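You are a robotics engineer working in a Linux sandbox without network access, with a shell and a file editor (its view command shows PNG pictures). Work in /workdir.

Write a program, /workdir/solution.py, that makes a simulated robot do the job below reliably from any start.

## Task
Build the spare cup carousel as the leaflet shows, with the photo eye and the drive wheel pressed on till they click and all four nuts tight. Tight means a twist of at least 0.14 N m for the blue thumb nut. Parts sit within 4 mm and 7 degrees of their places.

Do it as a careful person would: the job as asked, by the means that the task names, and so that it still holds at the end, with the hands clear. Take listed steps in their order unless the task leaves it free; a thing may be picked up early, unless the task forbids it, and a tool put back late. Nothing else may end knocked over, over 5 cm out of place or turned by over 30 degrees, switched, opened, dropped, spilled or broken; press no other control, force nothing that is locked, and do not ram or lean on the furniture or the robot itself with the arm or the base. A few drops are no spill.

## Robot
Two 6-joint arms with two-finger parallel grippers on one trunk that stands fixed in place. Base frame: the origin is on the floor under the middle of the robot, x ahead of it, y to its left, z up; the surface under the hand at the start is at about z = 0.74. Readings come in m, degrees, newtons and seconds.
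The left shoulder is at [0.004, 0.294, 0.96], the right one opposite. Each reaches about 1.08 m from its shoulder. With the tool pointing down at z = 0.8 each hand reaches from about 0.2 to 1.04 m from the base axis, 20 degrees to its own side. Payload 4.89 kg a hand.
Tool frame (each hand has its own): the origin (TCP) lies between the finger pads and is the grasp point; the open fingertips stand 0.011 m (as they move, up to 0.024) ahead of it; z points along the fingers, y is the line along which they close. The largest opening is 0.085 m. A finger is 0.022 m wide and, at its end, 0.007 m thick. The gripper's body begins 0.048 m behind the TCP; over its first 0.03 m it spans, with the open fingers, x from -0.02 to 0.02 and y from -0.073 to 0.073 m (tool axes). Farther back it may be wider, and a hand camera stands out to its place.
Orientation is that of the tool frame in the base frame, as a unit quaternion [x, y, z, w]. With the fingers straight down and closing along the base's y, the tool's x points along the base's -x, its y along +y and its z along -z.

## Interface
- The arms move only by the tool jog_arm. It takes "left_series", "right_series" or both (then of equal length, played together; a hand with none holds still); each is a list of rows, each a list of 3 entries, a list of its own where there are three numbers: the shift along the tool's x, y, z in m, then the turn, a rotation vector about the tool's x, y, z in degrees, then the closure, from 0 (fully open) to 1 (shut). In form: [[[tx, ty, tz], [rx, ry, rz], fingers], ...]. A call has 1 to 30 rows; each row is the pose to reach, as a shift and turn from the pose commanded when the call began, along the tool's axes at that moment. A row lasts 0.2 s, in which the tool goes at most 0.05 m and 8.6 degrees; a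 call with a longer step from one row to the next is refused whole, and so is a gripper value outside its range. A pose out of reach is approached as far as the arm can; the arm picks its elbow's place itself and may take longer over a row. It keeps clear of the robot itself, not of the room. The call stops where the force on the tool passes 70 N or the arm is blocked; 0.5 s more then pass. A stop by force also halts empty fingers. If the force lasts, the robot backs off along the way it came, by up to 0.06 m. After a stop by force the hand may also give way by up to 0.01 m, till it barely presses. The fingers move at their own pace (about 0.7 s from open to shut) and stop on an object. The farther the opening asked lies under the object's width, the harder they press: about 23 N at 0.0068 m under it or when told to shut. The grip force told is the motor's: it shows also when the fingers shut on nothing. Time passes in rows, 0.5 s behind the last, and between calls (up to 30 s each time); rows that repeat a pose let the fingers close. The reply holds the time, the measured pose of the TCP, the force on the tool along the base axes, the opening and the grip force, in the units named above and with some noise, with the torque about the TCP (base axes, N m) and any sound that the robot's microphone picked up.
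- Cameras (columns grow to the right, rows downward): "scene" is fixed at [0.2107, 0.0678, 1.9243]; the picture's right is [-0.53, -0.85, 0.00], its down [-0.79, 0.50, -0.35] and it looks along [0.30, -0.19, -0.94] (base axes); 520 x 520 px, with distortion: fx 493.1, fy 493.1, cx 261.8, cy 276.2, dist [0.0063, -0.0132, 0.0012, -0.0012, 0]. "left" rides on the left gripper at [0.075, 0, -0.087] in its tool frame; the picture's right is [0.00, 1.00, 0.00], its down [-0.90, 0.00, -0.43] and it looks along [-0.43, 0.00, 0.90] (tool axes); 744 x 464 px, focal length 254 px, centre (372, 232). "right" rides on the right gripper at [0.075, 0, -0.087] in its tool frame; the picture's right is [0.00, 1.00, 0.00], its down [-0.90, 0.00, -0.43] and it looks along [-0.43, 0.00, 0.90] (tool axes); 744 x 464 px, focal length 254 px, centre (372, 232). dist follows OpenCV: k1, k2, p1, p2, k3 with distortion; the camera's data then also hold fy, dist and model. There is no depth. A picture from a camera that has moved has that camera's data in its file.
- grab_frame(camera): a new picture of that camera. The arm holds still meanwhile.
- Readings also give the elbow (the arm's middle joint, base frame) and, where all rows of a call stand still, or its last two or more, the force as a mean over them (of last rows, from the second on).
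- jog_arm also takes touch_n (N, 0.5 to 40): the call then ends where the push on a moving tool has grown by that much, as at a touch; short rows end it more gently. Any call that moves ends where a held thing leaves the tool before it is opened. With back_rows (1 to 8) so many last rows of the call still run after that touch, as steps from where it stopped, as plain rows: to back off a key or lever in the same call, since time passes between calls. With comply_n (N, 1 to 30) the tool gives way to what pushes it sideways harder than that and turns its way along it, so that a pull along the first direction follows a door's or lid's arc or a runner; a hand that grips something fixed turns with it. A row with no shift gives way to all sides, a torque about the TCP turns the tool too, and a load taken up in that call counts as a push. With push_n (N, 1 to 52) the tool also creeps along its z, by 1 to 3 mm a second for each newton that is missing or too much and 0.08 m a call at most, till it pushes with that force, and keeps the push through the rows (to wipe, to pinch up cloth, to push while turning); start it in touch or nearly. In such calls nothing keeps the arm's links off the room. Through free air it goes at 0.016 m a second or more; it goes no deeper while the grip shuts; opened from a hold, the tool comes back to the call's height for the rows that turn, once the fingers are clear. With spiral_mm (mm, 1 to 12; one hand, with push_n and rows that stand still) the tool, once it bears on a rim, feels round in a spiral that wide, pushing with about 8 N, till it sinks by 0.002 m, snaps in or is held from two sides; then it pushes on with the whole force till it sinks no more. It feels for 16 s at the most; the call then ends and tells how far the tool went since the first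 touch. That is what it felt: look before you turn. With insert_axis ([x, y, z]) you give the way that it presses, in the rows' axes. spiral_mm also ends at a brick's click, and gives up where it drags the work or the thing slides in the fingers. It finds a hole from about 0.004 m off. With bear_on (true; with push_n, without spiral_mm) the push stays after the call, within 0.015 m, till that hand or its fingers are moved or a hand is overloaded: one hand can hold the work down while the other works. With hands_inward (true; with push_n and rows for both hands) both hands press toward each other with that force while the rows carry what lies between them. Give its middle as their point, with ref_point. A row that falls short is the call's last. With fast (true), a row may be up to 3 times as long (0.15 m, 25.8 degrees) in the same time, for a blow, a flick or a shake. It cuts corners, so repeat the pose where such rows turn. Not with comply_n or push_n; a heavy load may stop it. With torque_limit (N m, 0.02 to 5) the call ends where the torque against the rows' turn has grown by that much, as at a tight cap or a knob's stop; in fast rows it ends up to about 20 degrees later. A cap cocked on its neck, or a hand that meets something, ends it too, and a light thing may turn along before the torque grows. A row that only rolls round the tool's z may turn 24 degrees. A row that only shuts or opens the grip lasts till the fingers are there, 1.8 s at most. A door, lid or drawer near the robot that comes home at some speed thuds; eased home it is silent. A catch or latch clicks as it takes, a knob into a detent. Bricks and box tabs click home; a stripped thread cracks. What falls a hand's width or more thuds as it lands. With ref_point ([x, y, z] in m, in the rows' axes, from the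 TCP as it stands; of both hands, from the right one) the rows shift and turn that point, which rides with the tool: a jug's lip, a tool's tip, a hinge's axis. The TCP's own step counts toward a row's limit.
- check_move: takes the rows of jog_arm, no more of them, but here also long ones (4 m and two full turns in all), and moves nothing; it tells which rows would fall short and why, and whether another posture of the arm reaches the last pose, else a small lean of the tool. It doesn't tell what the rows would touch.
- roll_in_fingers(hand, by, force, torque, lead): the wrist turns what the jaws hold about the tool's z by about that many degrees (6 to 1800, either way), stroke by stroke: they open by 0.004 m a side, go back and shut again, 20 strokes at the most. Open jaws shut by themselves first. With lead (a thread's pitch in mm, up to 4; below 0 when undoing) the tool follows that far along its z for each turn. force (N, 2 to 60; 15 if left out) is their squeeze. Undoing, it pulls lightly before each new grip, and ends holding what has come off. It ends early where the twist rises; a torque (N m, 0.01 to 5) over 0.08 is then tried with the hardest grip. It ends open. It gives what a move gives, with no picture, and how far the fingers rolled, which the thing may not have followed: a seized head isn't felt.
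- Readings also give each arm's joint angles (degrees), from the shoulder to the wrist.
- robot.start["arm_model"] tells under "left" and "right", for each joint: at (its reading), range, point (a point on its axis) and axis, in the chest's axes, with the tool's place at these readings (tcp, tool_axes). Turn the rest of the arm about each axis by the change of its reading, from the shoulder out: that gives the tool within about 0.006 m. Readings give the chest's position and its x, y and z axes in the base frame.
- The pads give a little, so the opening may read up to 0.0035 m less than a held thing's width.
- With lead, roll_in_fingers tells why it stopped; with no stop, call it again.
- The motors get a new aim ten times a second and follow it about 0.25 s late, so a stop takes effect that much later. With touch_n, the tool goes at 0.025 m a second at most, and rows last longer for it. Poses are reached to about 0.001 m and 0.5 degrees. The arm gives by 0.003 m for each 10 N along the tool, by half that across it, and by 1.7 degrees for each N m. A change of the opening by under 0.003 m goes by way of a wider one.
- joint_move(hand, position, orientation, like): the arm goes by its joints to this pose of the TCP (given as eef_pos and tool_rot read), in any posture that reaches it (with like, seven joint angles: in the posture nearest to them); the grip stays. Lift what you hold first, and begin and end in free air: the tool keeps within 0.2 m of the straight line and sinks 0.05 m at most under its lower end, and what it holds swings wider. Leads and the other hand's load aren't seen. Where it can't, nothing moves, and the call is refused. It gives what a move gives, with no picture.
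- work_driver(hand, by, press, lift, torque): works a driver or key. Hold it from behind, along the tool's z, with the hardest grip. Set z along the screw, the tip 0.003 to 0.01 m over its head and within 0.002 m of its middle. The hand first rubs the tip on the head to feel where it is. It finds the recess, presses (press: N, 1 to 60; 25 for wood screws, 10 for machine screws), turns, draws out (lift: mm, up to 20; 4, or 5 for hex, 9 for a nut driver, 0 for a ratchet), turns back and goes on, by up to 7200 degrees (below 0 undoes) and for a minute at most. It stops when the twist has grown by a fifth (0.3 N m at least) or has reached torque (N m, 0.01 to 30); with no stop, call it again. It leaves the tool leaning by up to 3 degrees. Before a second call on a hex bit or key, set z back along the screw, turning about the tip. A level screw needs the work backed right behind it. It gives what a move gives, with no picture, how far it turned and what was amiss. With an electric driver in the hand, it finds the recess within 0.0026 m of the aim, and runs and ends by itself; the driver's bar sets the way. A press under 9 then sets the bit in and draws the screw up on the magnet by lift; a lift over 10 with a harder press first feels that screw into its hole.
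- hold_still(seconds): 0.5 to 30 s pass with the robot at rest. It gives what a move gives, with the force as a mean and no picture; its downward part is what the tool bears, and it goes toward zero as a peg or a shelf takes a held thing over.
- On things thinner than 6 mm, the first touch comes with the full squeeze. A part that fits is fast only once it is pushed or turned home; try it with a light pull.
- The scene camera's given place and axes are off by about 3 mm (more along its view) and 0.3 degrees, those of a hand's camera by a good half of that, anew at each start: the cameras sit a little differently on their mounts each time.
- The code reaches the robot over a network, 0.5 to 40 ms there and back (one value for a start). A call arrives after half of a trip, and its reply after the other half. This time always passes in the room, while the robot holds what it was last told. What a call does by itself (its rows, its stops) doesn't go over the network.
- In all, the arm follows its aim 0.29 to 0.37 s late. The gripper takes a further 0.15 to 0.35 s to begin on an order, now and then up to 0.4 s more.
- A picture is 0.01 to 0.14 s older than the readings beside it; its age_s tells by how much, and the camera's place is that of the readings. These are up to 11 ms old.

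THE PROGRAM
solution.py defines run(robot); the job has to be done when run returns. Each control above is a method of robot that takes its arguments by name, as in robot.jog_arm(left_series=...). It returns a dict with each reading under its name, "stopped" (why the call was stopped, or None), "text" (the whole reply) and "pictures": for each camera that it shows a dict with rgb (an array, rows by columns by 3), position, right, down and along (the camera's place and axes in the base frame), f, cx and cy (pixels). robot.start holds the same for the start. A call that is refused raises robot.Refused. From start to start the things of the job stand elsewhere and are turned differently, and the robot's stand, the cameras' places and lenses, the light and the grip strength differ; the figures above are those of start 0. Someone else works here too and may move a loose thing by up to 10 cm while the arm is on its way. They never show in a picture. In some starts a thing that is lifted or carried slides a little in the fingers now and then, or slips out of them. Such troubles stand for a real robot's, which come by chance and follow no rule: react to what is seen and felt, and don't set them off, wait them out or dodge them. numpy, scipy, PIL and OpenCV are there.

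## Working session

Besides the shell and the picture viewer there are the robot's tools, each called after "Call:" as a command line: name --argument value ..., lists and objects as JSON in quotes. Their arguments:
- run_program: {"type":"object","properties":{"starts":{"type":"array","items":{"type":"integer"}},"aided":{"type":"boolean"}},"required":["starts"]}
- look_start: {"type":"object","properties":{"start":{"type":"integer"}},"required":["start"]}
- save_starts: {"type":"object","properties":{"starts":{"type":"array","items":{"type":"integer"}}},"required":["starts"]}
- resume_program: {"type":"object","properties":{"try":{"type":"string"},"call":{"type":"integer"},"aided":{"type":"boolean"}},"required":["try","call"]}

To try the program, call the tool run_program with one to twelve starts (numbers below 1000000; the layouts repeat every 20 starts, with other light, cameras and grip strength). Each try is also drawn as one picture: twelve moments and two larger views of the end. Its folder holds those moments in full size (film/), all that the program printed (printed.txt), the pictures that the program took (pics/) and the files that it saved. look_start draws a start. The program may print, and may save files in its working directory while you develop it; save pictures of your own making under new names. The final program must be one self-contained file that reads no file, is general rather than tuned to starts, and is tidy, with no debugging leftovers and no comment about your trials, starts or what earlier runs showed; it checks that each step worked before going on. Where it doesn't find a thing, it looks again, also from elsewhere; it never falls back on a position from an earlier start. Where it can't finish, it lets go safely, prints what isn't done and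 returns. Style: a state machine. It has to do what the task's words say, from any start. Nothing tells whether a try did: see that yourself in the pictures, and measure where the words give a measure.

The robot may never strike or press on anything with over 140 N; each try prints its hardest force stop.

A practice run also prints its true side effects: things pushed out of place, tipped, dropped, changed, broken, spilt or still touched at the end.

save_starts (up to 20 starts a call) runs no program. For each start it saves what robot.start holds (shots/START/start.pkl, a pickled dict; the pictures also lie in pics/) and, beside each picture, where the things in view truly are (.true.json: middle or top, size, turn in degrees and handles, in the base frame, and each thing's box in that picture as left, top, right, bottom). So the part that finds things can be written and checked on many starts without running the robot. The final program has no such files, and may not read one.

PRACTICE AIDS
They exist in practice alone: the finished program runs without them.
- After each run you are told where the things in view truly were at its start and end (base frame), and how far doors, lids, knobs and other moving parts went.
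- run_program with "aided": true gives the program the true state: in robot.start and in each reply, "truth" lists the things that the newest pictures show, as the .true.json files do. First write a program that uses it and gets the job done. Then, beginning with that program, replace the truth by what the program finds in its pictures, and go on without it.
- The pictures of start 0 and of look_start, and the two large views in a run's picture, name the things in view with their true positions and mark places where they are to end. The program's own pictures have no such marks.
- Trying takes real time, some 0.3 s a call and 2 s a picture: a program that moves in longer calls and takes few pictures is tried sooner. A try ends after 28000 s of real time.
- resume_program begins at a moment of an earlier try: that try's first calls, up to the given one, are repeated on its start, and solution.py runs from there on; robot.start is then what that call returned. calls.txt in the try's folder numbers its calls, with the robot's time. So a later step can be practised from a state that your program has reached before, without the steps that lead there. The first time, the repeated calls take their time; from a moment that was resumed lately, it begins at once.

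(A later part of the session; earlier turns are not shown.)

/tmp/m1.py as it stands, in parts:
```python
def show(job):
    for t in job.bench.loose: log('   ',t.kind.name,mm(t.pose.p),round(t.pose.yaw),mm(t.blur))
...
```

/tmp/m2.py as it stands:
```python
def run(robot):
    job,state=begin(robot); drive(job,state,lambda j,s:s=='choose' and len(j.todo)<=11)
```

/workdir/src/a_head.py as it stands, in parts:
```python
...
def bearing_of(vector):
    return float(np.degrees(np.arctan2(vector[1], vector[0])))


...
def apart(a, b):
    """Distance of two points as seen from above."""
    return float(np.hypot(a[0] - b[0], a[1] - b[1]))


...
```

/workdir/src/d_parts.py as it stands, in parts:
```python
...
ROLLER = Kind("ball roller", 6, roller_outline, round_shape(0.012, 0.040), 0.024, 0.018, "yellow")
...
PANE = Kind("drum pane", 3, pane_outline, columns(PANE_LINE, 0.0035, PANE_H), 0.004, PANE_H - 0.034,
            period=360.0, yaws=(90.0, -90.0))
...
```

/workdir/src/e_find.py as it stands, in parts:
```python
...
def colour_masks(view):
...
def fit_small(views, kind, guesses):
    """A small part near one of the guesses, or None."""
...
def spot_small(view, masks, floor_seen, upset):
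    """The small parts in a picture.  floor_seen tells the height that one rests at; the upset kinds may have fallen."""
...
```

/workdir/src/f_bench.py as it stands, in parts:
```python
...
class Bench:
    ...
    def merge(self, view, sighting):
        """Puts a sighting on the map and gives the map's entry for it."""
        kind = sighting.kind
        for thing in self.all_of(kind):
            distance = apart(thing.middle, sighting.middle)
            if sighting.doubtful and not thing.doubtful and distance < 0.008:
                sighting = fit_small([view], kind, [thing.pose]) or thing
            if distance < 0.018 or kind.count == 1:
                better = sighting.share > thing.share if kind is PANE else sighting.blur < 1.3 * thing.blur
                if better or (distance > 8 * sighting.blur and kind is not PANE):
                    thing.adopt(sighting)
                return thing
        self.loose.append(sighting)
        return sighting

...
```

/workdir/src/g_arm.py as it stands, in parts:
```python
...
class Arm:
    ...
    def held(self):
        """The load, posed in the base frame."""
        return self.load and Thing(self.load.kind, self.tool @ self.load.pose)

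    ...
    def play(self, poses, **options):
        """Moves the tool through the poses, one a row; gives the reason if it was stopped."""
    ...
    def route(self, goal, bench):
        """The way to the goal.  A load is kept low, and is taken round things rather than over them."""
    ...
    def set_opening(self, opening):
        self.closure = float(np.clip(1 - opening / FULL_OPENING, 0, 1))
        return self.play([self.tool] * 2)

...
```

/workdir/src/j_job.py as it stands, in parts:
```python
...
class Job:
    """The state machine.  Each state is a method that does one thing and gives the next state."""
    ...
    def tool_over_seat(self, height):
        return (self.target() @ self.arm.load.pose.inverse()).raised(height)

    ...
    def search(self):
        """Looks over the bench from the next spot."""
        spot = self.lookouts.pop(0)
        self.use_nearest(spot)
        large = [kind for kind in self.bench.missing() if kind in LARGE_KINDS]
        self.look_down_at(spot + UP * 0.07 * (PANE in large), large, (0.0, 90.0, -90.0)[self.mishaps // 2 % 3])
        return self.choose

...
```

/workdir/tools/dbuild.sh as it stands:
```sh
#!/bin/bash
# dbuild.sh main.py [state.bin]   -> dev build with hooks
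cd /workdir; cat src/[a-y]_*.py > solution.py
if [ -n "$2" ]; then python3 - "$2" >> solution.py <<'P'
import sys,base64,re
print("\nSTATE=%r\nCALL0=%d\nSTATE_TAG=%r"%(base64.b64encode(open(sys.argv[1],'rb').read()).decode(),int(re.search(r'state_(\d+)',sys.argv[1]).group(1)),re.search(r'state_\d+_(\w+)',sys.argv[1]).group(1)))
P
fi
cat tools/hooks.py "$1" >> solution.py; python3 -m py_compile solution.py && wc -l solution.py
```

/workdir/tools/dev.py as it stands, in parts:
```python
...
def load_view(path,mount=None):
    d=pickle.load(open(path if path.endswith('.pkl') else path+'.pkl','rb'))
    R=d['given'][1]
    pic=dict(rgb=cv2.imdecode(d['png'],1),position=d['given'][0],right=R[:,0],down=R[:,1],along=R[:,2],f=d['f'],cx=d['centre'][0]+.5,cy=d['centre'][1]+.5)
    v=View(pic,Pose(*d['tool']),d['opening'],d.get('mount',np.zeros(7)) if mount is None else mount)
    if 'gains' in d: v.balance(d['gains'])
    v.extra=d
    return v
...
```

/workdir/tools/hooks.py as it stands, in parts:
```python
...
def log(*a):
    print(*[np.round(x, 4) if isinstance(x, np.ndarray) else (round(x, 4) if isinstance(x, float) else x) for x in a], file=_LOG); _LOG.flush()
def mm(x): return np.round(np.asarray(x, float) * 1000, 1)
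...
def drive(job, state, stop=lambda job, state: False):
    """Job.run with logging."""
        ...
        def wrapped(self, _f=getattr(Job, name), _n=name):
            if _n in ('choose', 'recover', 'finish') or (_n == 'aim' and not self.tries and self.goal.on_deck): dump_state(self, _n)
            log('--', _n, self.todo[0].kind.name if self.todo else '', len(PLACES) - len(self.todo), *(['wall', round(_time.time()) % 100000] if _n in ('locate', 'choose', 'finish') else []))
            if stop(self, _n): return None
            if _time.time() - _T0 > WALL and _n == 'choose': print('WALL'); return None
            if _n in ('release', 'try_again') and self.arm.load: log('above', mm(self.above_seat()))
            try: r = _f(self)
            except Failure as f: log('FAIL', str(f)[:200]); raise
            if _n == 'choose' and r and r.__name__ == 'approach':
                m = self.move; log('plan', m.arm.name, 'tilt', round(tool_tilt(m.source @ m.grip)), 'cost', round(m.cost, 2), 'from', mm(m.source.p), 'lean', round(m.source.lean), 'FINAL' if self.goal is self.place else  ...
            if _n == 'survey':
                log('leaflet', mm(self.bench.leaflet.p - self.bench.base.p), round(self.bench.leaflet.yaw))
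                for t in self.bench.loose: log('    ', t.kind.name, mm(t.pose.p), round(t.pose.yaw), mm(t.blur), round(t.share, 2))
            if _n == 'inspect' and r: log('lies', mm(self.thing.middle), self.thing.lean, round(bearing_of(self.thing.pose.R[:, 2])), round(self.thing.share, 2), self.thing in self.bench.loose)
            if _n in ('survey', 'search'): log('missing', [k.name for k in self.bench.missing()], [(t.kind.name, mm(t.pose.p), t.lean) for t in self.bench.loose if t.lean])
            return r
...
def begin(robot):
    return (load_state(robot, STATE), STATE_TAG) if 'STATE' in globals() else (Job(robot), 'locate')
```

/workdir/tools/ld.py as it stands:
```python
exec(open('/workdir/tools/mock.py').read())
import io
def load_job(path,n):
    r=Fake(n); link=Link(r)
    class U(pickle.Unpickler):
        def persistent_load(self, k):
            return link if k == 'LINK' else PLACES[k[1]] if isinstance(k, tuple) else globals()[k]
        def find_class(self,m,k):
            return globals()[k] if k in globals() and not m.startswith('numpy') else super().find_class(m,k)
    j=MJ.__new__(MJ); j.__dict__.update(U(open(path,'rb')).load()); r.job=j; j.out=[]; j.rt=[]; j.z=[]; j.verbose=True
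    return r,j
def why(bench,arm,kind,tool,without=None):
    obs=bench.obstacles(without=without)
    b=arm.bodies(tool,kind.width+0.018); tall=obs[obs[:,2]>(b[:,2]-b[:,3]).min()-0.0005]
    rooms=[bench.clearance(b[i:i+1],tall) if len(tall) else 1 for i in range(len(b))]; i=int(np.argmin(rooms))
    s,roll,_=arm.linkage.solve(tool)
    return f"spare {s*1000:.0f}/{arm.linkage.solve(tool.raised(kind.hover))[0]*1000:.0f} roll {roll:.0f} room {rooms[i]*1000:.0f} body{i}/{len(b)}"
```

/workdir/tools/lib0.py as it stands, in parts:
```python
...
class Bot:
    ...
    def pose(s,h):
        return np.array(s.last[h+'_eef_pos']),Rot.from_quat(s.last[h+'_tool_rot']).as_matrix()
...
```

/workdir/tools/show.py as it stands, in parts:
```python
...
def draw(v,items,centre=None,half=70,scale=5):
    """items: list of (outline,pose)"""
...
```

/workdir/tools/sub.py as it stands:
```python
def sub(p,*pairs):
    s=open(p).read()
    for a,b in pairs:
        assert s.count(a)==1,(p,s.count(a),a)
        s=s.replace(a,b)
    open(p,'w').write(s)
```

```bash
cd /workdir && grep -n -A9 "STOPOVER" runs/021_start90/log.txt | head -12 | cut -c1-150; cat > /tmp/a22.py <<'E'
exec(open('/workdir/tools/ld.py').read())
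import glob,re
L=open('runs/021_start90/log.txt').read(); i=L.index('STOPOVER'); n=int(re.search(r'#(\d+) PIC',L[i:]).group(1))
f=[f for f in sorted(glob.glob('runs/021_start90/state_*_choose.bin')) if int(re.search(r'state_(\d+)',f).group(1))<n][-1]; print(f,n)
r,j=load_job(f,10); B=j.bench; T=[t for t in B.loose if t.lean][0]
v=load_view(f'runs/021_start90/v{n:03d}'); m=colour_masks(v)
S=[t for t in spot_small(v,m,B.floor_seen,B.upset) if t.kind is ROLLER]
print(mm(T.middle),[(mm(t.middle),t.lean,round(bearing_of(t.pose.R[:,2])),round(t.share,2)) for t in S])
t=fit_small([v],ROLLER,[T.pose]); print(t and (mm(t.middle),t.share))
s=min(S,key=lambda s:apart(s.middle,T.middle))
cv2.imwrite('view/a.png',np.hstack([draw(v,[(roller_outline,P)],centre=T.middle,half=70,scale=3) for P in (T.pose,s.pose)]))
E
python3 /tmp/a22.py
```

```text
205:plan right tilt 12 cost 3.28 from [ 920.5 -369.8  752. ] lean 90 STOPOVER [ 857.3 -103.7  752. ]
206--- approach ball roller 4
207-  #110 263s jog_ r n2  p[ 904.1 -356.5  891.4] F[0.4 0.  0.3] T[ 0.    0.03 -0.01] w42.6 g0 
208-  #111 266s jog_ r n10  p[ 907.9 -358.7  812.9] F[ 1.1  0.  -0.6] T[ 0.02 -0.02 -0.05] w42.6 g0 
209-  #112 PIC right
210--- inspect ball roller 4
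211-  #113 268s jog_ r n2  p[ 907.9 -358.7  812.9] F[ 0.2  0.2 -0.4] T[ 0.01  0.03 -0.01] w40.4 g0 
212-  #114 274s jog_ r n27  p[ 911.9 -362.4  884.1] F[-0.8 -0.1  0.4] T[0.01 0.   0.01] w40.4 g0 
213-  #115 278s jog_ r n15  p[ 914.3 -365.1  874.9] F[ 0.1 -0.7  0.4] T[-0.01  0.01  0.01] w40.4 g0 
214-  #116 PIC right
--
221:plan right tilt 12 cost 3.28 from [ 920.4 -369.5  752. ] lean 90 STOPOVER [ 857.3 -103.7  752. ]
runs/021_start90/state_109_choose.bin 112
[ 904.8 -357.4  752. ] [(array([ 914.3, -364.1,  752. ]), 90.0, -37, 0.85)]
(array([ 905.1, -357.2,  752. ]), 1.0)
```

View /workdir/view/a.png

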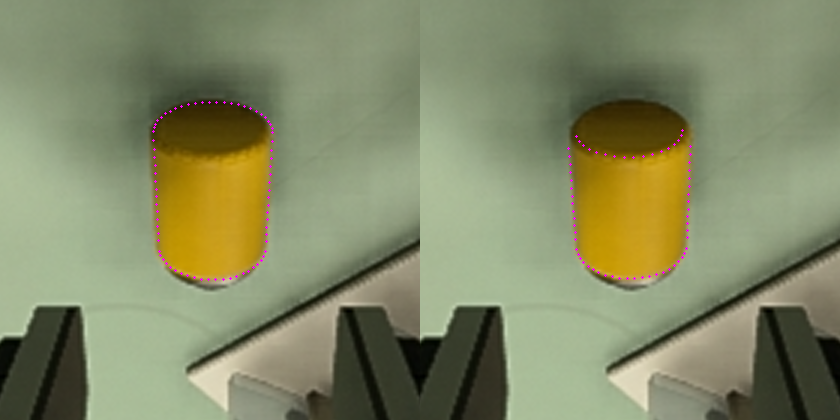

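```bash
cd /workdir && cat > /tmp/p.py <<'E'
exec(open('tools/sub.py').read())
sub('src/f_bench.py',
('''            if sighting.doubtful and not thing.doubtful and distance < 0.008:
                sighting = fit_small([view], kind, [thing.pose]) or thing
''','''            if sighting.doubtful and not thing.doubtful and distance < 0.018:
                unchanged = fit_small([view], kind, [thing.pose])
                if distance < 0.008 or (unchanged and unchanged.share > min(sighting.share - 0.1, 0.6)):
                    sighting = unchanged or thing
'''))
E
python3 /tmp/p.py && tools/dbuild.sh /tmp/m2.py runs/021_start90/state_109_choose.bin && sed -n 108,111p runs/021_start90/calls.txt | cut -c1-120
```

```text
2231 solution.py
108 260.5 s jog_arm
109 260.5 s grab_frame
110 263.2 s jog_arm
111 265.9 s jog_arm
```

Call:
resume_program --try "021_start90" --call 109

```text
start 90: the program ran to its end; ended at 472 s after 101 calls; force stops 0; side effects: none; picture: runs/022_start90/film.png
truly, at the start (base frame, m): yellow ball roller middle [0.645, -0.459, 0.76], turned -136.0 degrees; yellow ball roller middle [0.749, -0.292, 0.76], turned 33.0 degrees; yellow ball roller middle [0.95, -0.465, 0.76], turned 88.0 degrees; yellow ball roller middle [0.941, -0.343, 0.76], turned -106.0 degrees; yellow ball roller middle [0.645, -0.359, 0.76], turned 123.0 degrees; yellow ball roller middle [0.584, -0.482, 0.76], turned -18.0 degrees; ball bearing middle [0.582, -0.232, 0.747], turned -7.0 degrees; green gear motor middle [0.674, -0.222, 0.757], turned 175.0 degrees; carousel deck middle [0.707, 0.431, 0.758], turned 105.0 degrees; hub ring middle [0.83, -0.185, 0.746], turned 175.0 degrees; curved drum pane middle [0.795, -0.332, 0.825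], turned 0.0 degrees; curved drum pane middle [0.795, -0.368, 0.825], turned 0.0 degrees; curved drum pane middle [0.795, -0.404, 0.825], turned 0.0 degrees; red photo eye middle [0.573, -0.117, 0.747], turned -99.0 degrees; orange drive wheel middle [0.549, -0.41, 0.747], turned 157.0 degrees; blue thumb nut middle [0.704, -0.442, 0.747], turned 73.0 degrees
truly, at the end (base frame, m): yellow ball roller middle [0.638, 0.124, 0.772], turned -90.0 degrees; yellow ball roller middle [0.752, -0.076, 0.772], turned 78.0 degrees; yellow ball roller middle [0.638, -0.075, 0.772], turned -157.0 degrees; yellow ball roller middle [0.81, 0.025, 0.772], turned -48.0 degrees; yellow ball roller middle [0.752, 0.124, 0.772], turned 168.0 degrees; yellow ball roller middle [0.58, 0.024, 0.772], turned 27.0 degrees; ball bearing middle [0.695, 0.024, 0.785], turned 6.0 degrees; green gear motor middle [0.674, -0.222, 0.757], turned 175.0 degrees; carousel deck middle [0.707, 0.431, 0.758], turned 105.0 degrees; hub ring middle [0.83, -0.185, 0.746], turned 175.0 degrees; curved drum pane middle [0.795, -0.332, 0.825], turned 0.0 degrees; curved drum pane middle [0.795, -0.368, 0.825], turned 0.0 degrees; curved drum pane middle [0.795, -0.404, 0.825], turned 0.0 degrees; red photo eye middle [0.695, 0.024, 0.801], turned 170.0 degrees; orange drive wheel middle [0.549, -0.41, 0.747], turned 157.0 degrees; blue thumb nut middle [0.704, -0.442, 0.747], turned 73.0 degrees
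```

```bash
cd /workdir && cat > /tmp/e4.py <<'E'
def run(robot):
    job,state=begin(robot); rng=np.random.default_rng(int(robot.start['left_ft_force'][0]*10+robot.start['right_ft_force'][2]*100+robot.start['left_eef_pos'][0]*1e5))
    done=set(); _carry=Job.carry
    def carry(self):
        k=self.goal.kind; arm=self.arm
        if k in done or k is ROLLER or (k is PANE and len(self.todo)>1): return _carry(self)
        done.add(k)
        way=arm.route(self.tool_over_seat(self.goal.entry+0.008),self.bench); n=int(rng.uniform(0.15,0.95)*len(way))
        arm.play(way[:n]); load=arm.load; log('DROP',k.name,mm(arm.held.pose.p),'rel',mm(arm.held.pose.p-self.bench.base.p))
        arm.load=None; arm.set_opening(arm.opening+0.008); arm.load=load; arm.set_opening(0.0)
        log('REGRIPPED'); return _carry(self)
    Job.carry=carry
    drive(job,state)
E
tools/dbuild.sh /tmp/e4.py
```

```text
2238 solution.py
```

Call:
run_program --starts '[101,103,106,116]'

```text
start 101: the program ran to its end; ended at 903 s after 467 calls; force stops 0; side effects: none; picture: runs/023_start101/film.png
truly, at the start (base frame, m): yellow ball roller middle [0.579, -0.263, 0.76], turned -159.0 degrees; yellow ball roller middle [0.429, -0.486, 0.76], turned 120.0 degrees; yellow ball roller middle [0.694, -0.476, 0.76], turned -139.0 degrees; yellow ball roller middle [0.498, -0.445, 0.76], turned 94.0 degrees; yellow ball roller middle [0.874, -0.364, 0.76], turned 20.0 degrees; yellow ball roller middle [0.437, -0.174, 0.76], turned -159.0 degrees; ball bearing middle [0.531, -0.124, 0.747], turned 149.0 degrees; green gear motor middle [0.475, -0.38, 0.757], turned -75.0 degrees; carousel deck middle [0.644, 0.474, 0.758], turned 72.0 degrees; hub ring middle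 [0.679, -0.162, 0.746], turned 11.0 degrees; curved drum pane middle [0.695, -0.282, 0.825], turned 0.0 degrees; curved drum pane middle [0.695, -0.318, 0.825], turned 0.0 degrees; curved drum pane middle [0.695, -0.354, 0.825], turned 0.0 degrees; red photo eye middle [0.77, 0.019, 0.747], turned 150.0 degrees; orange drive wheel middle [0.434, -0.034, 0.747], turned -117.0 degrees; blue thumb nut middle [0.554, -0.186, 0.747], turned 162.0 degrees
truly, at the end (base frame, m): yellow ball roller middle [0.652, 0.173, 0.772], turned -69.0 degrees; yellow ball roller middle [0.479, 0.074, 0.772], turned -165.0 degrees; yellow ball roller middle [0.652, -0.025, 0.772], turned -94.0 degrees; yellow ball roller middle [0.538, 0.174, 0.772], turned -147.0 degrees; yellow ball roller middle [0.537, -0.026, 0.772], turned 35.0 degrees; yellow ball roller middle [0.71, 0.074, 0.772], turned -143.0 degrees; ball bearing middle [0.595, 0.074, 0.785], turned -149.0 degrees; green gear motor middle [0.596, 0.008, 0.769], turned -90.0 degrees; carousel deck middle [0.644, 0.474, 0.758], turned 72.0 degrees; hub ring middle [0.679, -0.162, 0.746], turned 11.0 degrees; curved drum pane middle [0.695, -0.282, 0.825], turned 0.0 degrees; curved drum pane middle [0.695, -0.318, 0.825], turned 0.0 degrees; curved drum pane middle [0.695, -0.354, 0.825], turned 0.0 degrees; red photo eye middle [0.595, 0.074, 0.801], turned -164.0 degrees; orange drive wheel middle [0.592, -0.019, 0.781], turned -55.0 degrees; blue thumb nut middle [0.554, -0.186, 0.747], turned 162.0 degrees
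Mishap: the bearing slipped out of the fingers
Mishap: the photo eye slipped out of the fingers
Mishap: the gear motor slipped out of the fingers
Mishap: the drive wheel slipped out of the fingers
Mishap: no drive wheel is to be seen
Mishap: no drive wheel is to be seen
Mishap: the drive wheel is no longer where it was
Mishap: the drive wheel is no longer where it was
Mishap: the drive wheel is no longer where it was
Not done: drive wheel, deck, hub ring, thumb nut, thumb nut, thumb nut, thumb nut, drum pane, drum pane, drum pane

start 103: the program ran to its end; ended at 1111 s after 630 calls; force stops 0; side effects: none; picture: runs/023_start103/film.png
truly, at the start (base frame, m): yellow ball roller middle [0.565, -0.466, 0.76], turned 52.0 degrees; yellow ball roller middle [0.461, -0.491, 0.76], turned -15.0 degrees; yellow ball roller middle [0.583, -0.34, 0.76], turned 88.0 degrees; yellow ball roller middle [0.471, -0.232, 0.76], turned -26.0 degrees; yellow ball roller middle [0.548, -0.166, 0.76], turned 136.0 degrees; yellow ball roller middle [0.566, -0.296, 0.76], turned -43.0 degrees; ball bearing middle [0.43, -0.069, 0.747], turned -69.0 degrees; green gear motor middle [0.749, -0.092, 0.757], turned 165.0 degrees; carousel deck middle [0.61, 0.398, 0.758], turned -65.0 degrees; hub ring middle [0.686, -0.217, 0.746], turned -19.0 degrees; curved drum pane middle [0.695, -0.332, 0.825], turned 0.0 degrees; curved drum pane middle [0.695, -0.368, 0.825], turned 0.0 degrees; curved drum pane middle [0.695, -0.404, 0.825], turned 0.0 degrees; red photo eye middle [0.474, -0.175, 0.747], turned 173.0 degrees; orange drive wheel middle [0.462, -0.4, 0.747], turned -75.0 degrees; blue thumb nut middle [0.448, -0.28, 0.747], turned -9.0 degrees
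truly, at the end (base frame, m): yellow ball roller middle [0.479, 0.024, 0.772], turned 96.0 degrees; yellow ball roller middle [0.537, -0.076, 0.772], turned 44.0 degrees; yellow ball roller middle [0.652, -0.075, 0.772], turned 137.0 degrees; yellow ball roller middle [0.653, 0.123, 0.772], turned 5.0 degrees; yellow ball roller middle [0.71, 0.024, 0.772], turned 92.0 degrees; yellow ball roller middle [0.537, 0.123, 0.772], turned 63.0 degrees; ball bearing middle [0.595, 0.024, 0.785], turned 2.0 degrees; green gear motor middle [0.595, -0.043, 0.773], turned -90.0 degrees; carousel deck middle [0.647, 0.227, 0.773], turned -89.0 degrees; hub ring middle [0.686, -0.217, 0.746], turned -19.0 degrees; curved drum pane middle [0.695, -0.332, 0.825], turned 0.0 degrees; curved drum pane middle [0.695, -0.368, 0.825], turned 0.0 degrees; curved drum pane middle [0.695, -0.404, 0.825], turned 0.0 degrees; red photo eye middle [0.595, 0.024, 0.801], turned -172.0 degrees; orange drive wheel middle [0.595, -0.029, 0.785], turned 96.0 degrees; blue thumb nut middle [0.448, -0.28, 0.747], turned -9.0 degrees
Mishap: the ball roller is no longer where it was
Mishap: the bearing slipped out of the fingers
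Mishap: the photo eye slipped out of the fingers
Mishap: the gear motor slipped out of the fingers
Mishap: the drive wheel slipped out of the fingers
Mishap: the deck slipped out of the fingers
Mishap: no deck is to be seen
Mishap: no deck is to be seen
Mishap: no deck is to be seen
Mishap: no deck is to be seen
Mishap: no deck is to be seen
Mishap: no deck is to be seen
Not done: deck, hub ring, thumb nut, thumb nut, thumb nut, thumb nut, drum pane, drum pane, drum pane

start 106: the program ran to its end; ended at 1673 s after 531 calls; force stops 0; side effects: none; picture: runs/023_start106/film.png
truly, at the start (base frame, m): yellow ball roller middle [0.474, -0.195, 0.76], turned -55.0 degrees; yellow ball roller middle [0.552, -0.186, 0.76], turned -94.0 degrees; yellow ball roller middle [0.691, -0.523, 0.76], turned -70.0 degrees; yellow ball roller middle [0.479, -0.482, 0.76], turned -142.0 degrees; yellow ball roller middle [0.568, -0.494, 0.76], turned 81.0 degrees; yellow ball roller middle [0.623, -0.546, 0.76], turned -179.0 degrees; ball bearing middle [0.463, -0.257, 0.747], turned -74.0 degrees; green gear motor middle [0.614, -0.232, 0.757], turned -92.0 degrees; carousel deck middle [0.547, 0.324, 0.758], turned 80.0 degrees; hub ring middle [0.709, -0.286, 0.746], turned 91.0 degrees; curved drum pane middle [0.695, -0.382, 0.825], turned 0.0 degrees; curved drum pane middle [0.695, -0.418, 0.825], turned 0.0 degrees; curved drum pane middle [0.695, -0.454, 0.825], turned 0.0 degrees; red photo eye middle [0.456, 0.121, 0.747], turned -110.0 degrees; orange drive wheel middle [0.801, -0.054, 0.747], turned -3.0 degrees; blue thumb nut middle [0.44, -0.401, 0.747], turned 137.0 degrees
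truly, at the end (base frame, m): yellow ball roller middle [0.652, -0.125, 0.772], turned -100.0 degrees; yellow ball roller middle [0.48, -0.025, 0.772], turned 126.0 degrees; yellow ball roller middle [0.538, -0.126, 0.772], turned -132.0 degrees; carousel deck middle [0.594, -0.025, 0.798], turned -91.0 degrees; hub ring middle [0.594, -0.025, 0.802], turned 89.0 degrees; curved drum pane middle [0.655, 0.079, 0.875], turned 149.0 degrees; curved drum pane middle [0.713, -0.025, 0.876], turned 89.0 degrees; curved drum pane middle [0.722, -0.219, 0.75], turned 29.0 degrees; red photo eye middle [0.595, -0.026, 0.801], turned -145.0 degrees; blue thumb nut middle [0.562, 0.009, 0.815], turned 174.0 degrees; blue thumb nut middle [0.626, -0.058, 0.816], turned -62.0 degrees; blue thumb nut middle [0.627, 0.007, 0.815], turned 86.0 degrees; blue thumb nut middle [0.561, -0.056, 0.816], turned 176.0 degrees; carousel leaflet middle [0.956, 0.016, 0.873], turned -87.0 degrees
Mishap: the bearing slipped out of the fingers
Mishap: the photo eye slipped out of the fingers
Mishap: the gear motor slipped out of the fingers
Mishap: the drive wheel slipped out of the fingers
Mishap: the deck slipped out of the fingers
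Mishap: the hub ring slipped out of the fingers
Mishap: the thumb nut slipped out of the fingers
Mishap: the drum pane doesn't sit in its place
WALL

start 116: the program ran to its end; ended at 526 s after 273 calls; force stops 0; side effects: none; picture: runs/023_start116/film.png
truly, at the start (base frame, m): yellow ball roller middle [0.567, -0.314, 0.76], turned 143.0 degrees; yellow ball roller middle [0.646, -0.574, 0.76], turned 88.0 degrees; yellow ball roller middle [0.517, -0.43, 0.76], turned -118.0 degrees; yellow ball roller middle [0.491, -0.229, 0.76], turned 75.0 degrees; yellow ball roller middle [0.529, -0.524, 0.76], turned 49.0 degrees; yellow ball roller middle [0.498, -0.165, 0.76], turned -18.0 degrees; ball bearing middle [0.799, -0.107, 0.747], turned 116.0 degrees; green gear motor middle [0.606, -0.217, 0.757], turned 21.0 degrees; carousel deck middle [0.699, 0.317, 0.758], turned 91.0 degrees; hub ring middle [0.74, -0.271, 0.746], turned -70.0 degrees; curved drum pane middle [0.745, -0.382, 0.825], turned 0.0 degrees; curved drum pane middle [0.745, -0.418, 0.825], turned 0.0 degrees; curved drum pane middle [0.745, -0.454, 0.825], turned 0.0 degrees; red photo eye middle [0.536, -0.215, 0.747], turned -14.0 degrees; orange drive wheel middle [0.913, -0.274, 0.747], turned -86.0 degrees; blue thumb nut middle [0.51, -0.296, 0.747], turned -101.0 degrees
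truly, at the end (base frame, m): yellow ball roller middle [0.587, 0.074, 0.772], turned 174.0 degrees; yellow ball roller middle [0.702, -0.125, 0.772], turned 133.0 degrees; yellow ball roller middle [0.529, -0.026, 0.772], turned -73.0 degrees; yellow ball roller middle [0.703, 0.074, 0.772], turned 105.0 degrees; yellow ball roller middle [0.587, -0.125, 0.772], turned 106.0 degrees; yellow ball roller middle [0.76, -0.025, 0.772], turned -45.0 degrees; ball bearing middle [0.645, -0.026, 0.785], turned 178.0 degrees; green gear motor middle [0.612, -0.194, 0.762], turned -27.0 degrees; carousel deck middle [0.699, 0.317, 0.758], turned 91.0 degrees; hub ring middle [0.74, -0.271, 0.746], turned -70.0 degrees; curved drum pane middle [0.745, -0.382, 0.825], turned 0.0 degrees; curved drum pane middle [0.745, -0.418, 0.825], turned 0.0 degrees; curved drum pane middle [0.745, -0.454, 0.825], turned 0.0 degrees; red photo eye middle [0.645, -0.026, 0.801], turned 4.0 degrees; orange drive wheel middle [0.913, -0.274, 0.747], turned -86.0 degrees; blue thumb nut middle [0.51, -0.296, 0.747], turned -101.0 degrees
Mishap: the ball roller slipped out of the fingers
Mishap: the bearing slipped out of the fingers
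Mishap: the photo eye slipped out of the fingers
Mishap: the gear motor slipped out of the fingers
Mishap: the gear motor is no longer where it was
Mishap: the gear motor is no longer where it was
Mishap: the gear motor is no longer where it was
Mishap: the gear motor is no longer where it was
Mishap: the gear motor is no longer where it was
Mishap: the gear motor is no longer where it was
Not done: gear motor, drive wheel, deck, hub ring, thumb nut, thumb nut, thumb nut, thumb nut, drum pane, drum pane, drum pane
```

```bash
cd /workdir; for s in 101 103 106 116; do echo == $s; grep "^DROP\|^REGR" runs/023_start$s/log.txt | cut -c1-100 | tr '\n' ';'; echo; tools/sum.sh runs/023_start$s | grep "^moto\|^whee\|^deck" | cut -c1-210; done; for s in 103 106; do sed -n '/^DROP gear/,/-- choose drive/p' runs/023_start$s/log.txt | tail -24 | cut -c1-210; done
```

```text
== 101
DROP bearing [543.5 -85.2 780.2] rel [ -50.6 -158.4  780.2];DROP photo eye [769.5  17.6 792.7] rel [175.3 -55.6 792.7];DROP gear motor [ 490.2 -357.1  764.1] rel [-104.  -430.3  764.1];DROP drive wheel [590.6 -19.9 799.6] rel [ -3.6 -93.1 799.6];
moto8 l0 (475,-379) FAIL the gear motor slipped out of the fingers <search>
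moto8 r0 (490,-356) h[-0.1 0.6 0]0.44 t[1.1 0.8 0.2] s[0.7 0.5 0] 0.1 0.82
whee9 r0 (432,-33) FAIL the drive wheel slipped out of the fingers <search> missing ['drive wheel'] [] <search> missing ['drive wheel'] [] <search> missing ['drive wheel'] [] <search> missing ['drive wheel'] []
whee9 r-12 (594,-8) FAIL the drive wheel is no longer where it was <search>
whee9 r-36 (594,-24) FAIL the drive wheel is no longer where it was <search> missing ['drive wheel'] [] <search> missing ['drive wheel'] [] <search> missing ['drive wheel'] [] <search> missing ['drive wheel'] [
whee9 r-24 (590,-9) FAIL the drive wheel is no longer where it was <give_up>
== 103
DROP bearing [499.8 -30.9 778.5] rel [-94.7 -54.1 778.4];DROP photo eye [ 456.3 -126.   754.4] rel [-138.2 -149.2  754.3];DROP gear motor [632.1 -55.2 817.3] rel [ 37.6 -78.4 817.2];DROP drive wheel [ 579.1 -191.9  756.2] rel [ -15.4 -215.1  756.1];DROP deck [644.5 231.  812.3] rel [ 50.  207.8 812.2];
moto8 r0 (751,-93) FAIL the gear motor slipped out of the fingers <search> <search>
moto8 r0 (649,-22) h[2.2 -0.4 0]0.28 t[1.1 0.8 -1.1] s[-0.1 -2.4 0] -0.7 0.83
whee9 r0 (461,-400) FAIL the drive wheel slipped out of the fingers <search>
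whee9 r0 (578,-192) h[0.2 1 0]0.95 t[0.2 -0.2 10.4] (snap) s[-0.2 1.1 0] 0.0 0.75
deck10 l0 (611,398) FAIL the deck slipped out of the fingers <search> ddeck NONE missing ['deck'] [] <search> ddeck NONE missing ['deck'] [] <search> ddeck NONE missing ['deck'] [] <search> ddeck NONE missing [
== 106
DROP bearing [ 516.7 -187.2  792.1] rel [ -77.4 -162.   792.1];DROP photo eye [486.7  31.8 764.5] rel [-107.4   57.   764.5];DROP gear motor [ 606.5 -173.9  785.7] rel [  12.4 -148.7  785.7];DROP drive wheel [697.1 -65.2 807.7] rel [103.  -40.  807.7];DROP deck [553.9 268.4 769. ] rel [-40.2 293.6 769. ];DROP hub ring [ 680.3 -220.4  825.5] rel [  86.3 -195.2  825.5];DROP thumb nut [674.5  31.8 827.5] rel [ 80.4  57.1 827.5];DROP drum pane [ 694.3 -211.5  765.3] rel [ 100.2 -186.2  765.3];REGRIPPED;
moto8 r0 (613,-232) FAIL the gear motor slipped out of the fingers <search>
moto8 r0 (609,-189) h[-0.2 -0.5 0]0.3 t[1 -0.9 6.3] s[-0.2 3.6 0] 1.7 0.43 <press> s[0.1 0 0] 1.5 0.39
whee9 r0 (800,-53) FAIL the drive wheel slipped out of the fingers <search>
whee9 r0 (708,-68) h[-0.1 0.9 0]0.63 t[0.6 -0.4 9.2] (snap) s[0.4 -1.1 0] 0.0 0.77
deck10 r0 (545,324) FAIL the deck slipped out of the fingers <search>
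deck10 l0 (554,269) ddeck NONE h[0.6 0.1 -0.6][0.9 -0.2 -1.1]0.61 t[0.6 0.5 2.9] s[0 0 0] -0.0 0.47
== 116
DROP bearing [ 798.2 -105.2  779.3] rel [153.  -80.6 779.3];DROP photo eye [ 536.9 -187.   761.8] rel [-108.4 -162.4  761.8];
moto8 r0 (606,-215) FAIL the gear motor slipped out of the fingers <search>
moto8 r0 (613,-193) FAIL the gear motor is no longer where it was <search>
moto8 r0 (611,-190) FAIL the gear motor is no longer where it was <search>
moto8 r0 (611,-191) FAIL the gear motor is no longer where it was <search>
moto8 r0 (613,-193) FAIL the gear motor is no longer where it was <search>
moto8 r0 (613,-193) FAIL the gear motor is no longer where it was <search>
moto8 r0 (613,-191) FAIL the gear motor is no longer where it was <give_up>
  #214 426s jog_ r n2  p[647.2 -26.6 930.2] F[-0.4  0.5 -0.8] T[ 0.   -0.04  0.  ] w54.5 g0 
  #215 430s jog_ r n17  p[647.9 -21.2 827.7] F[ 0.3 -0.1  0.8] T[0. 0. 0.] w54.5 g0 
  #216 PIC right
-- grasp gear motor 8
  #217 431s jog_ r n2  p[656.9 -22.5 812.2] F[ 1.   0.1 -0.3] T[ 0.01 -0.01 -0.01] w54.5 g0 
  #218 433s jog_ r n6 {'touch_n': 5} p[656.3 -21.9 784.4] F[-0.2 -0.5  0.3] T[-0.01 -0.03 -0.01] w54.5 g0 
  #219 435s jog_ r n2  p[656.1 -22.  784. ] F[0.2 0.2 0.5] T[ 0.01 -0.03  0.  ] w36.8 g22 
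-- carry gear motor 8
  #220 440s jog_ r n16  p[593.7 -43.1 802. ] F[-0.9  1.1 -1.7] T[-0.01  0.01 -0.02] w36.8 g22 
-- aim gear motor 8
  #221 PIC right
held [ 2.2 -0.4  0. ] [-0.  0. -1.] 0.28 free [ 4.5  0.6 -5.1] [-0.3  2.4 -0.3] 0.53
  #222 441s jog_ r n2  p[594.4 -42.4 797.6] F[ 0.7  0.1 -2.2] T[ 0.01 -0.01 -0.02] w36.8 g22 
  #223 443s jog_ r n5 {'touch_n': 4} p[595.6 -41.9 785.3] F[-0.4  0.7 -0.5] T[-0.03 -0.06 -0.01] w36.0 g20 stopped in row 5 (right hand): TOUCH
touch [ 1.1  0.8 -1.1] [-0.   0.1  0. ]
-- insert gear motor 8
-- release gear motor 8
above -1.1
  #224 445s jog_ r n2  p[595.6 -41.9 785.4] F[-0.3 -0.7  0.1] T[ 0.01 -0.01 -0.02] w54.2 g0 
  #225 446s jog_ r n5  p[594.4 -41.4 828.2] F[-0.4  0.7  0.3] T[-0.02  0.01  0.01] w54.2 g0 
-- check gear motor 8
  #226 PIC right
seen [-0.1 -2.4  0. ] -0.7 0.83
-- choose drive wheel 9 wall 14943
  #206 400s jog_ r n2  p[594.  -91.2 797.7] F[-0.4 -0.7 -2. ] T[ 0.03  0.02 -0.02] w36.6 g20 
  #207 402s jog_ r n5 {'touch_n': 4} p[595.3 -92.  792.6] F[ 0.2  0.  -1. ] T[ 0.03  0.02 -0.01] w35.9 g20 stopped in row 4 (right hand): TOUCH
touch [ 1.  -0.9  6.3] [0.1 0.3 0.1]
-- insert gear motor 8
  #208 406s jog_ r n3 {'push_n': 12, 'spiral_mm': 3, 'insert_axis': [0.004245252349443085, -0.0014084154825673573, 0.9999899970491294]} p[595.7 -91.2 783.4] F[ 0.8 -0.5  0. ] T[0.06 0.02 0.02] w35.9 g20 the rig
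-- release gear motor 8
above -2.9
  #209 407s jog_ r n2  p[595.6 -91.1 783.4] F[0.6 0.1 0. ] T[ 0.03  0.01 -0.01] w54.4 g0 
  #210 409s jog_ r n5  p[594.8 -91.4 826.7] F[-0.2  0.   0.1] T[-0.01 -0.03 -0.01] w54.4 g0 
-- check gear motor 8
  #211 PIC right
seen [-0.2  3.6  0. ] 1.7 0.43
-- press gear motor 8
  #212 410s jog_ r n5  p[594.4 -96.4 808.2] F[-0.7  0.4  0.5] T[0.01 0.01 0.01] w54.4 g0 
  #213 412s jog_ r n2  p[594.4 -96.4 808.1] F[-0.1  0.  -0.4] T[ 0.   -0.01 -0.03] w0.2 g16 
  #214 414s jog_ r n6 {'touch_n': 4} p[594.6 -96.2 803.6] F[ 1.3 -0.7  0.1] T[ 0.01 -0.01  0.05] w0.2 g16 stopped in row 4 (right hand): TOUCH
  #215 416s jog_ r n10 {'push_n': 8} p[594.6 -96.1 803.5] F[-1.7 -1.3  9.1] T[-0.13  0.05 -0.03] w0.2 g11 
  #216 417s jog_ r n1  p[594.5 -96.  804.5] F[ 0.  -0.1 -0.1] T[-0.01  0.04 -0.01] w0.2 g16 
  #217 419s jog_ r n2  p[594.4 -96.  804.9] F[ 0.1 -0.3  0.9] T[ 0.01  0.05 -0.01] w54.4 g0 
  #218 420s jog_ r n5  p[595.  -91.7 826.5] F[ 0.2  0.3 -0.6] T[0.01 0.01 0.01] w54.4 g0 
-- check gear motor 8
  #219 PIC right
seen [0.1 0.  0. ] 1.5 0.39
-- choose drive wheel 9 wall 14917
```

```bash
cd /workdir && sed -n '/-- choose gear/,/-- approach gear motor 8.*XX/p' runs/023_start116/log.txt | head -34 | cut -c1-200; grep -n "PIC" runs/023_start106/log.txt | sed -n '/#19[0-9]\|#20[0-9]/p' | tr '\n' ' '; cat tools/show.py | head -40
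```

```text
-- choose gear motor 8 wall 14875
plan right tilt 0 cost 1.11 from [ 606.1 -215.1  740. ] lean 0 FINAL
-- approach gear motor 8
  #203 395s jog_ r n2  p[645.6 -24.7 852.4] F[0.2 0.9 0.8] T[-0.04  0.01 -0.01] w54.6 g0 
  #204 398s jog_ r n11  p[ 605.4 -216.1  815.8] F[ 0.3 -0.1  0.3] T[0.01 0.07 0.  ] w54.6 g0 
  #205 PIC right
-- grasp gear motor 8
  #206 399s jog_ r n2  p[ 608.5 -215.   801.7] F[-0.5  0.1  0.2] T[-0.03 -0.01 -0.02] w54.6 g0 
  #207 400s jog_ r n2  p[ 605.7 -215.7  802.4] F[0.1 0.3 0.9] T[ 0.   -0.01  0.01] w54.5 g0 
  #208 402s jog_ r n6 {'touch_n': 5} p[ 605.4 -216.2  775.1] F[-0.4  0.   0.7] T[ 0.    0.03 -0.01] w54.2 g0 
  #209 403s jog_ r n2  p[ 605.4 -216.2  775.2] F[ 0.5  0.1 -0.3] T[ 0.01  0.   -0.01] w36.0 g20 
-- carry gear motor 8
  #210 408s jog_ r n21  p[ 626.9 -151.3  850.5] F[0.5 0.5 0.6] T[ 0.06 -0.01  0.  ] w0.0 g16 stopped in row 14 (right hand): the held thing left the tool; the commanded pose is now the measured one
FAIL the gear motor slipped out of the fingers
-- recover gear motor 8
  #211 409s jog_ r n5  p[ 627.6 -151.3  890.5] F[ 0.1  0.  -1.1] T[ 0.01 -0.05  0.01] w0.0 g16 
-- choose gear motor 8 wall 14894
-- search gear motor 8
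  #212 411s jog_ r n2  p[ 627.6 -151.1  890.6] F[0.7 0.  0.3] T[-0.04  0.02  0.01] w85.0 g0 
  #213 415s jog_ r n13  p[ 626.8 -151.   929.7] F[ 0.5 -1.1 -0.7] T[-0.02  0.01  0.02] w85.0 g0 
  #214 PIC right
missing [] []
-- choose gear motor 8 wall 14899
plan right tilt 0 cost 1.16 from [ 613.9 -193.6  740. ] lean 0 FINAL
-- approach gear motor 8
  #215 416s jog_ r n2  p[ 626.8 -151.1  929.6] F[-0.5  0.7  1.5] T[0.01 0.01 0.01] w54.1 g0 
  #216 420s jog_ r n13  p[ 616.5 -191.3  817.9] F[-0.3  0.6  0.1] T[-0.01  0.02  0.01] w54.1 g0 
  #217 PIC right
  #218 424s jog_ r n20  p[ 616.6 -198.4  830. ] F[-0.4  0.8  0. ] T[0. 0. 0.] w54.1 g0 
  #219 PIC right
FAIL the gear motor is no longer where it was
-- recover gear motor 8
  #220 425s jog_ r n2  p[ 616.6 -198.4  830. ] F[ 0.2  0.3 -0.4] T[-0.02  0.   -0.02] w54.1 g0 
  #221 427s jog_ r n5  p[ 616.6 -199.9  868.9] F[-0.3  0.2 -0.2] T[ 0.03  0.03 -0.03] w54.1 g0 
365:  #196 PIC right 372:  #199 PIC right 381:  #205 PIC right exec(open('/workdir/tools/dev.py').read())
def draw(v,items,centre=None,half=70,scale=5):
    """items: list of (outline,pose)"""
    c=v.project(centre if centre is not None else items[0][1].p) if (items or centre is not None) else np.array([372,232])
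    x0,y0=int(c[0]-half),int(c[1]-half)
    M=np.array([[scale,0,-x0*scale+(scale-1)/2],[0,scale,-y0*scale+(scale-1)/2]],float)
    im=cv2.warpAffine(np.ascontiguousarray(v.raw[...,::-1]),M,(int(2*half*scale),int(2*half*scale)),flags=cv2.INTER_CUBIC)
    for k,(ol,pose) in enumerate(items):
        for e in ol(pose.inverse()@v.camera.p):
            if len(e.points)==0: continue
            P=pose@e.points; vis=v.lookup(v.free,P)[1]
            for p,ok in zip(v.project(P),vis):
                q=M@[p[0],p[1],1]; cv2.circle(im,(int(round(q[0])),int(round(q[1]))),1,[(255,0,255),(255,255,0),(0,255,0)][k%3] if ok else (90,90,90),-1)
    return im
KN={k.name:k for k in (ROLLER,BEARING,EYE,WHEEL,NUT,MOTOR,DECK,RING,PANE)}
def held_of(v):
    n,p,R=v.extra['held']; return Thing(KN[n],v.tool@Pose(p,R))
def base_of(v): return Pose(*v.extra['base'])
def mm(x): return np.round(np.asarray(x,float)*1000,1)
```

```bash
cd /workdir && cat > /tmp/a23.py <<'E'
exec(open('/workdir/tools/show.py').read())
rows=[]
for items in ([('116',214,(.612,-.194,.755)),('116',217,(.612,-.194,.755)),('116',219,(.612,-.194,.755))],
 [('103',216,(.649,-.022,.765)),('103',221,(.594,-.042,.78)),('103',226,(.595,-.043,.765))],
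 [('106',199,(.609,-.189,.755)),('106',205,(.594,-.091,.78)),('106',219,(.594,-.091,.765))]):
    rows.append(np.hstack([draw(load_view(f'runs/023_start{s}/v{n}'),[],centre=np.array(c),half=80,scale=2) for s,n,c in items]))
cv2.imwrite('view/a.png',np.vstack(rows))
E
python3 /tmp/a23.py
```

```text
(no output)
```

View /workdir/view/a.png

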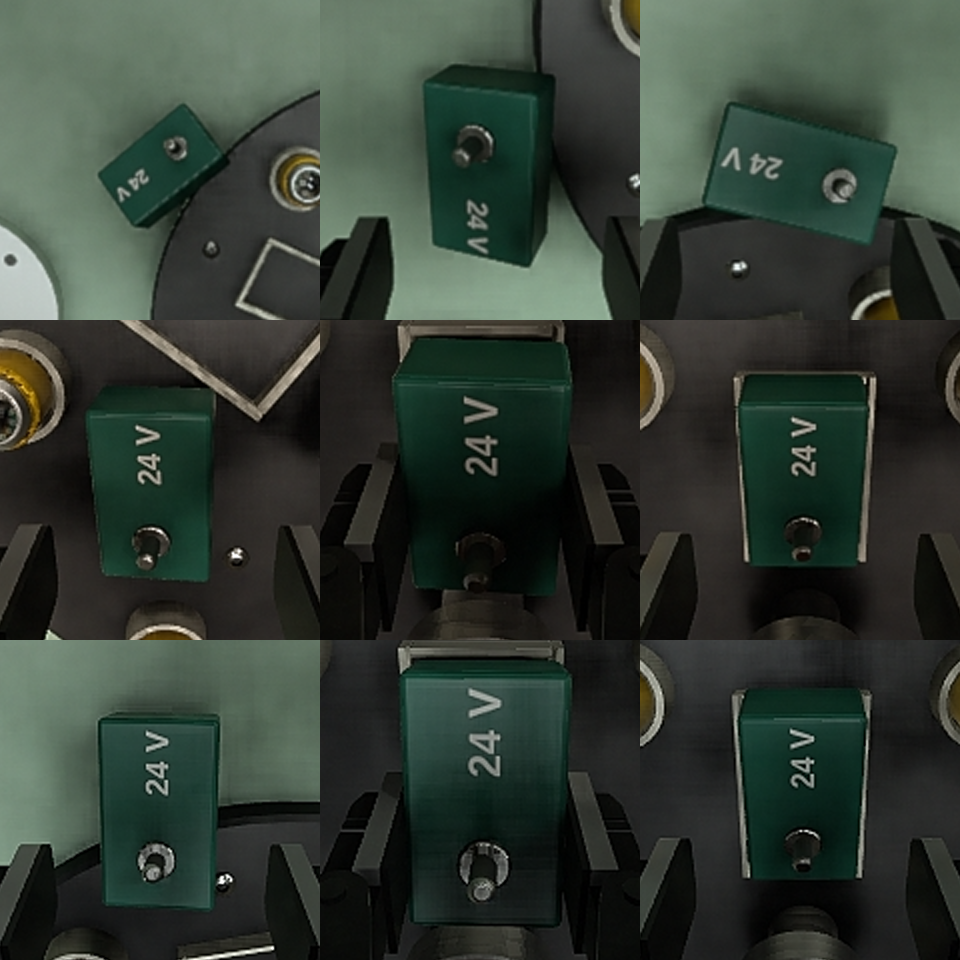

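```bash
cd /workdir && grep -A7 -- "^-- press" runs/019_start1/log.txt | grep -- "^-- press\|push_n" | cut -c1-110; sed -n '/^def likeliest/,/^def fit_flat/p' src/b_view.py; sed -n '/^def fit_flat/,$p' src/b_view.py; grep -n "def " src/b_view.py
```

```text
-- press ball roller 4
  #42 99s jog_ r n10 {'push_n': 8} p[710.7  73.9 815.9] F[0.6 1.2 7. ] T[0.02 0.   0.02] w0.0 g31 
-- press photo eye 11
  #175 362s jog_ r n10 {'push_n': 25} p[596.4  74.3 831.1] F[-5.  -4.2 25.1] T[-0.12  0.14  0.01] w0.3 g30 
-- press gear motor 12
  #197 404s jog_ r n10 {'push_n': 8} p[595.7   3.1 797.7] F[-1.9 -1.1  7.3] T[-0.03  0.05 -0.02] w0.0 g30 
-- press drive wheel 13
  #235 476s jog_ r n10 {'push_n': 25} p[596.7  20.2 814. ] F[-6.3 -3.8 23.5] T[-0.07  0.15 -0.06] w0.1 g30 
-- press deck 14
  #259 529s jog_ l n10 {'push_n': 8} p[525.1  74.6 818.7] F[-1.   0.7  7.1] T[0.04 0.02 0.04] w0.0 g30 
-- press hub ring 15
  #293 594s jog_ l n10 {'push_n': 8} p[594.3  34.6 830.9] F[-1.3  1.4  9.3] T[ 0.05  0.08 -0.01] w0.0 g31 
def likeliest(views, outline, poses, shifts=NO_SHIFT):
    """The pose that the pictures support best, shifted as they support it best."""
    scores = np.array([sum(view.support(outline, pose, shifts) for view in views) for pose in poses])
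    i, j = np.unravel_index(scores.argmax(), scores.shape)
    return poses[i].shifted(shifts[j])


Fit = namedtuple("Fit", "values share")


def fit_outline(views, outline, pose_of, start, spread, reaches=(4, 2.5, 1.5), least=8, adjust=None):
    """Moves a model till its outline lies on the edges in the pictures.

    outline(eye) gives the model's edges as seen from a point in the model's own frame, and
    pose_of(values) the model's pose.  spread tells how far each value may be from its start.
    adjust(values) may change the views.  The result tells what share of the outline fits.
    """
    start, spread = np.array(start, float), np.array(spread, float)
    values, share = start, 0.0
    for reach in reaches:
        pose, marks, expected = pose_of(values), [], 0
        for view in views:
            parts = []
            for edge in outline(pose.inverse() @ view.camera.p):
                if len(edge.points):
                    found, visible, pixels, normals = view.trace(placed(edge, pose), reach, least)
                    parts.append((edge.points[found], pixels[found], normals[found]))
                    expected += visible.sum()
            marks.append([np.concatenate(column) for column in zip(*parts)])
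        if sum(len(points) for points, _, _ in marks) < 8:
            return Fit(values, 0.0)

        def misses(scaled):
            trial = start + scaled * spread
            if adjust:
                adjust(trial)
            moved = pose_of(trial)
            return np.concatenate([((view.project(moved @ points) - pixels) * normals).sum(1)
                                   for view, (points, pixels, normals) in zip(views, marks)])

        def costs(scaled, width=0.2 + 0.15 * reach):
            errors = misses(scaled) / width
            return np.concatenate([width * np.sign(errors) * np.sqrt(np.log1p(errors ** 2)), 0.4 * scaled])

        scaled = least_squares(costs, (values - start) / spread, max_nfev=30, ftol=1e-5).x
        share = float((np.abs(misses(scaled)) < 0.9).sum() / max(expected, 1))
        values = start + scaled * spread
    return Fit(values, share)


def fit_flat(views, outline, guess, turnable=False, **options):
def fit_flat(views, outline, guess, turnable=False, **options):
    """The pose of a thing that rests at a known height, and the share that fits."""
    def pose_of(values):
        return Pose(guess.p + [values[0], values[1], 0], turn("z", values[2] * turnable) @ guess.R)

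    fit = fit_outline(views, outline, pose_of, [0, 0, 0], [0.02, 0.02, 20], **options)
    return pose_of(fit.values), fit.share

16:def box_corners(x, y, z):
23:    def __init__(self, picture, tool, opening, mount):
36:    def set_mount(self, mount):
40:    def project(self, points):
44:    def ground(self, pixels, z):
50:    def pixel_size(self, point):
53:    def hull_mask(self, *outlines):
61:    def clear_of_fingers(self):
78:    def balance(self, gains):
83:    def channel(self, name):
88:    def lookup(self, image, points):
95:    def from_above(self, image, xs, ys, z):
102:    def across(self, edge):
110:    def sample(self, channel, pixels):
113:    def support(self, outline, pose, shifts=NO_SHIFT):
124:    def trace(self, edge, reach, least):
140:def arc(centre, radius, count, channel, sign, start=0.0, end=360.0):
147:def segment(a, b, normal, count, channel, sign):
154:def only(edge, keep):
158:def facing(edge, eye):
163:def placed(edge, pose):
168:def outline_at(outline, pose, eye):
173:def bevelled(edge, rise):
178:def cylinder_outline(eye, radius, low, high, channel, count=48, sign=1):
195:def beside(edge, eye, radius, low, high):
203:def likeliest(views, outline, poses, shifts=NO_SHIFT):
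213:def fit_outline(views, outline, pose_of, start, spread, reaches=(4, 2.5, 1.5), least=8, adjust=None):
235:        def misses(scaled):
243:        def costs(scaled, width=0.2 + 0.15 * reach):
253:def fit_flat(views, outline, guess, turnable=False, **options):
255:    def pose_of(values):
```

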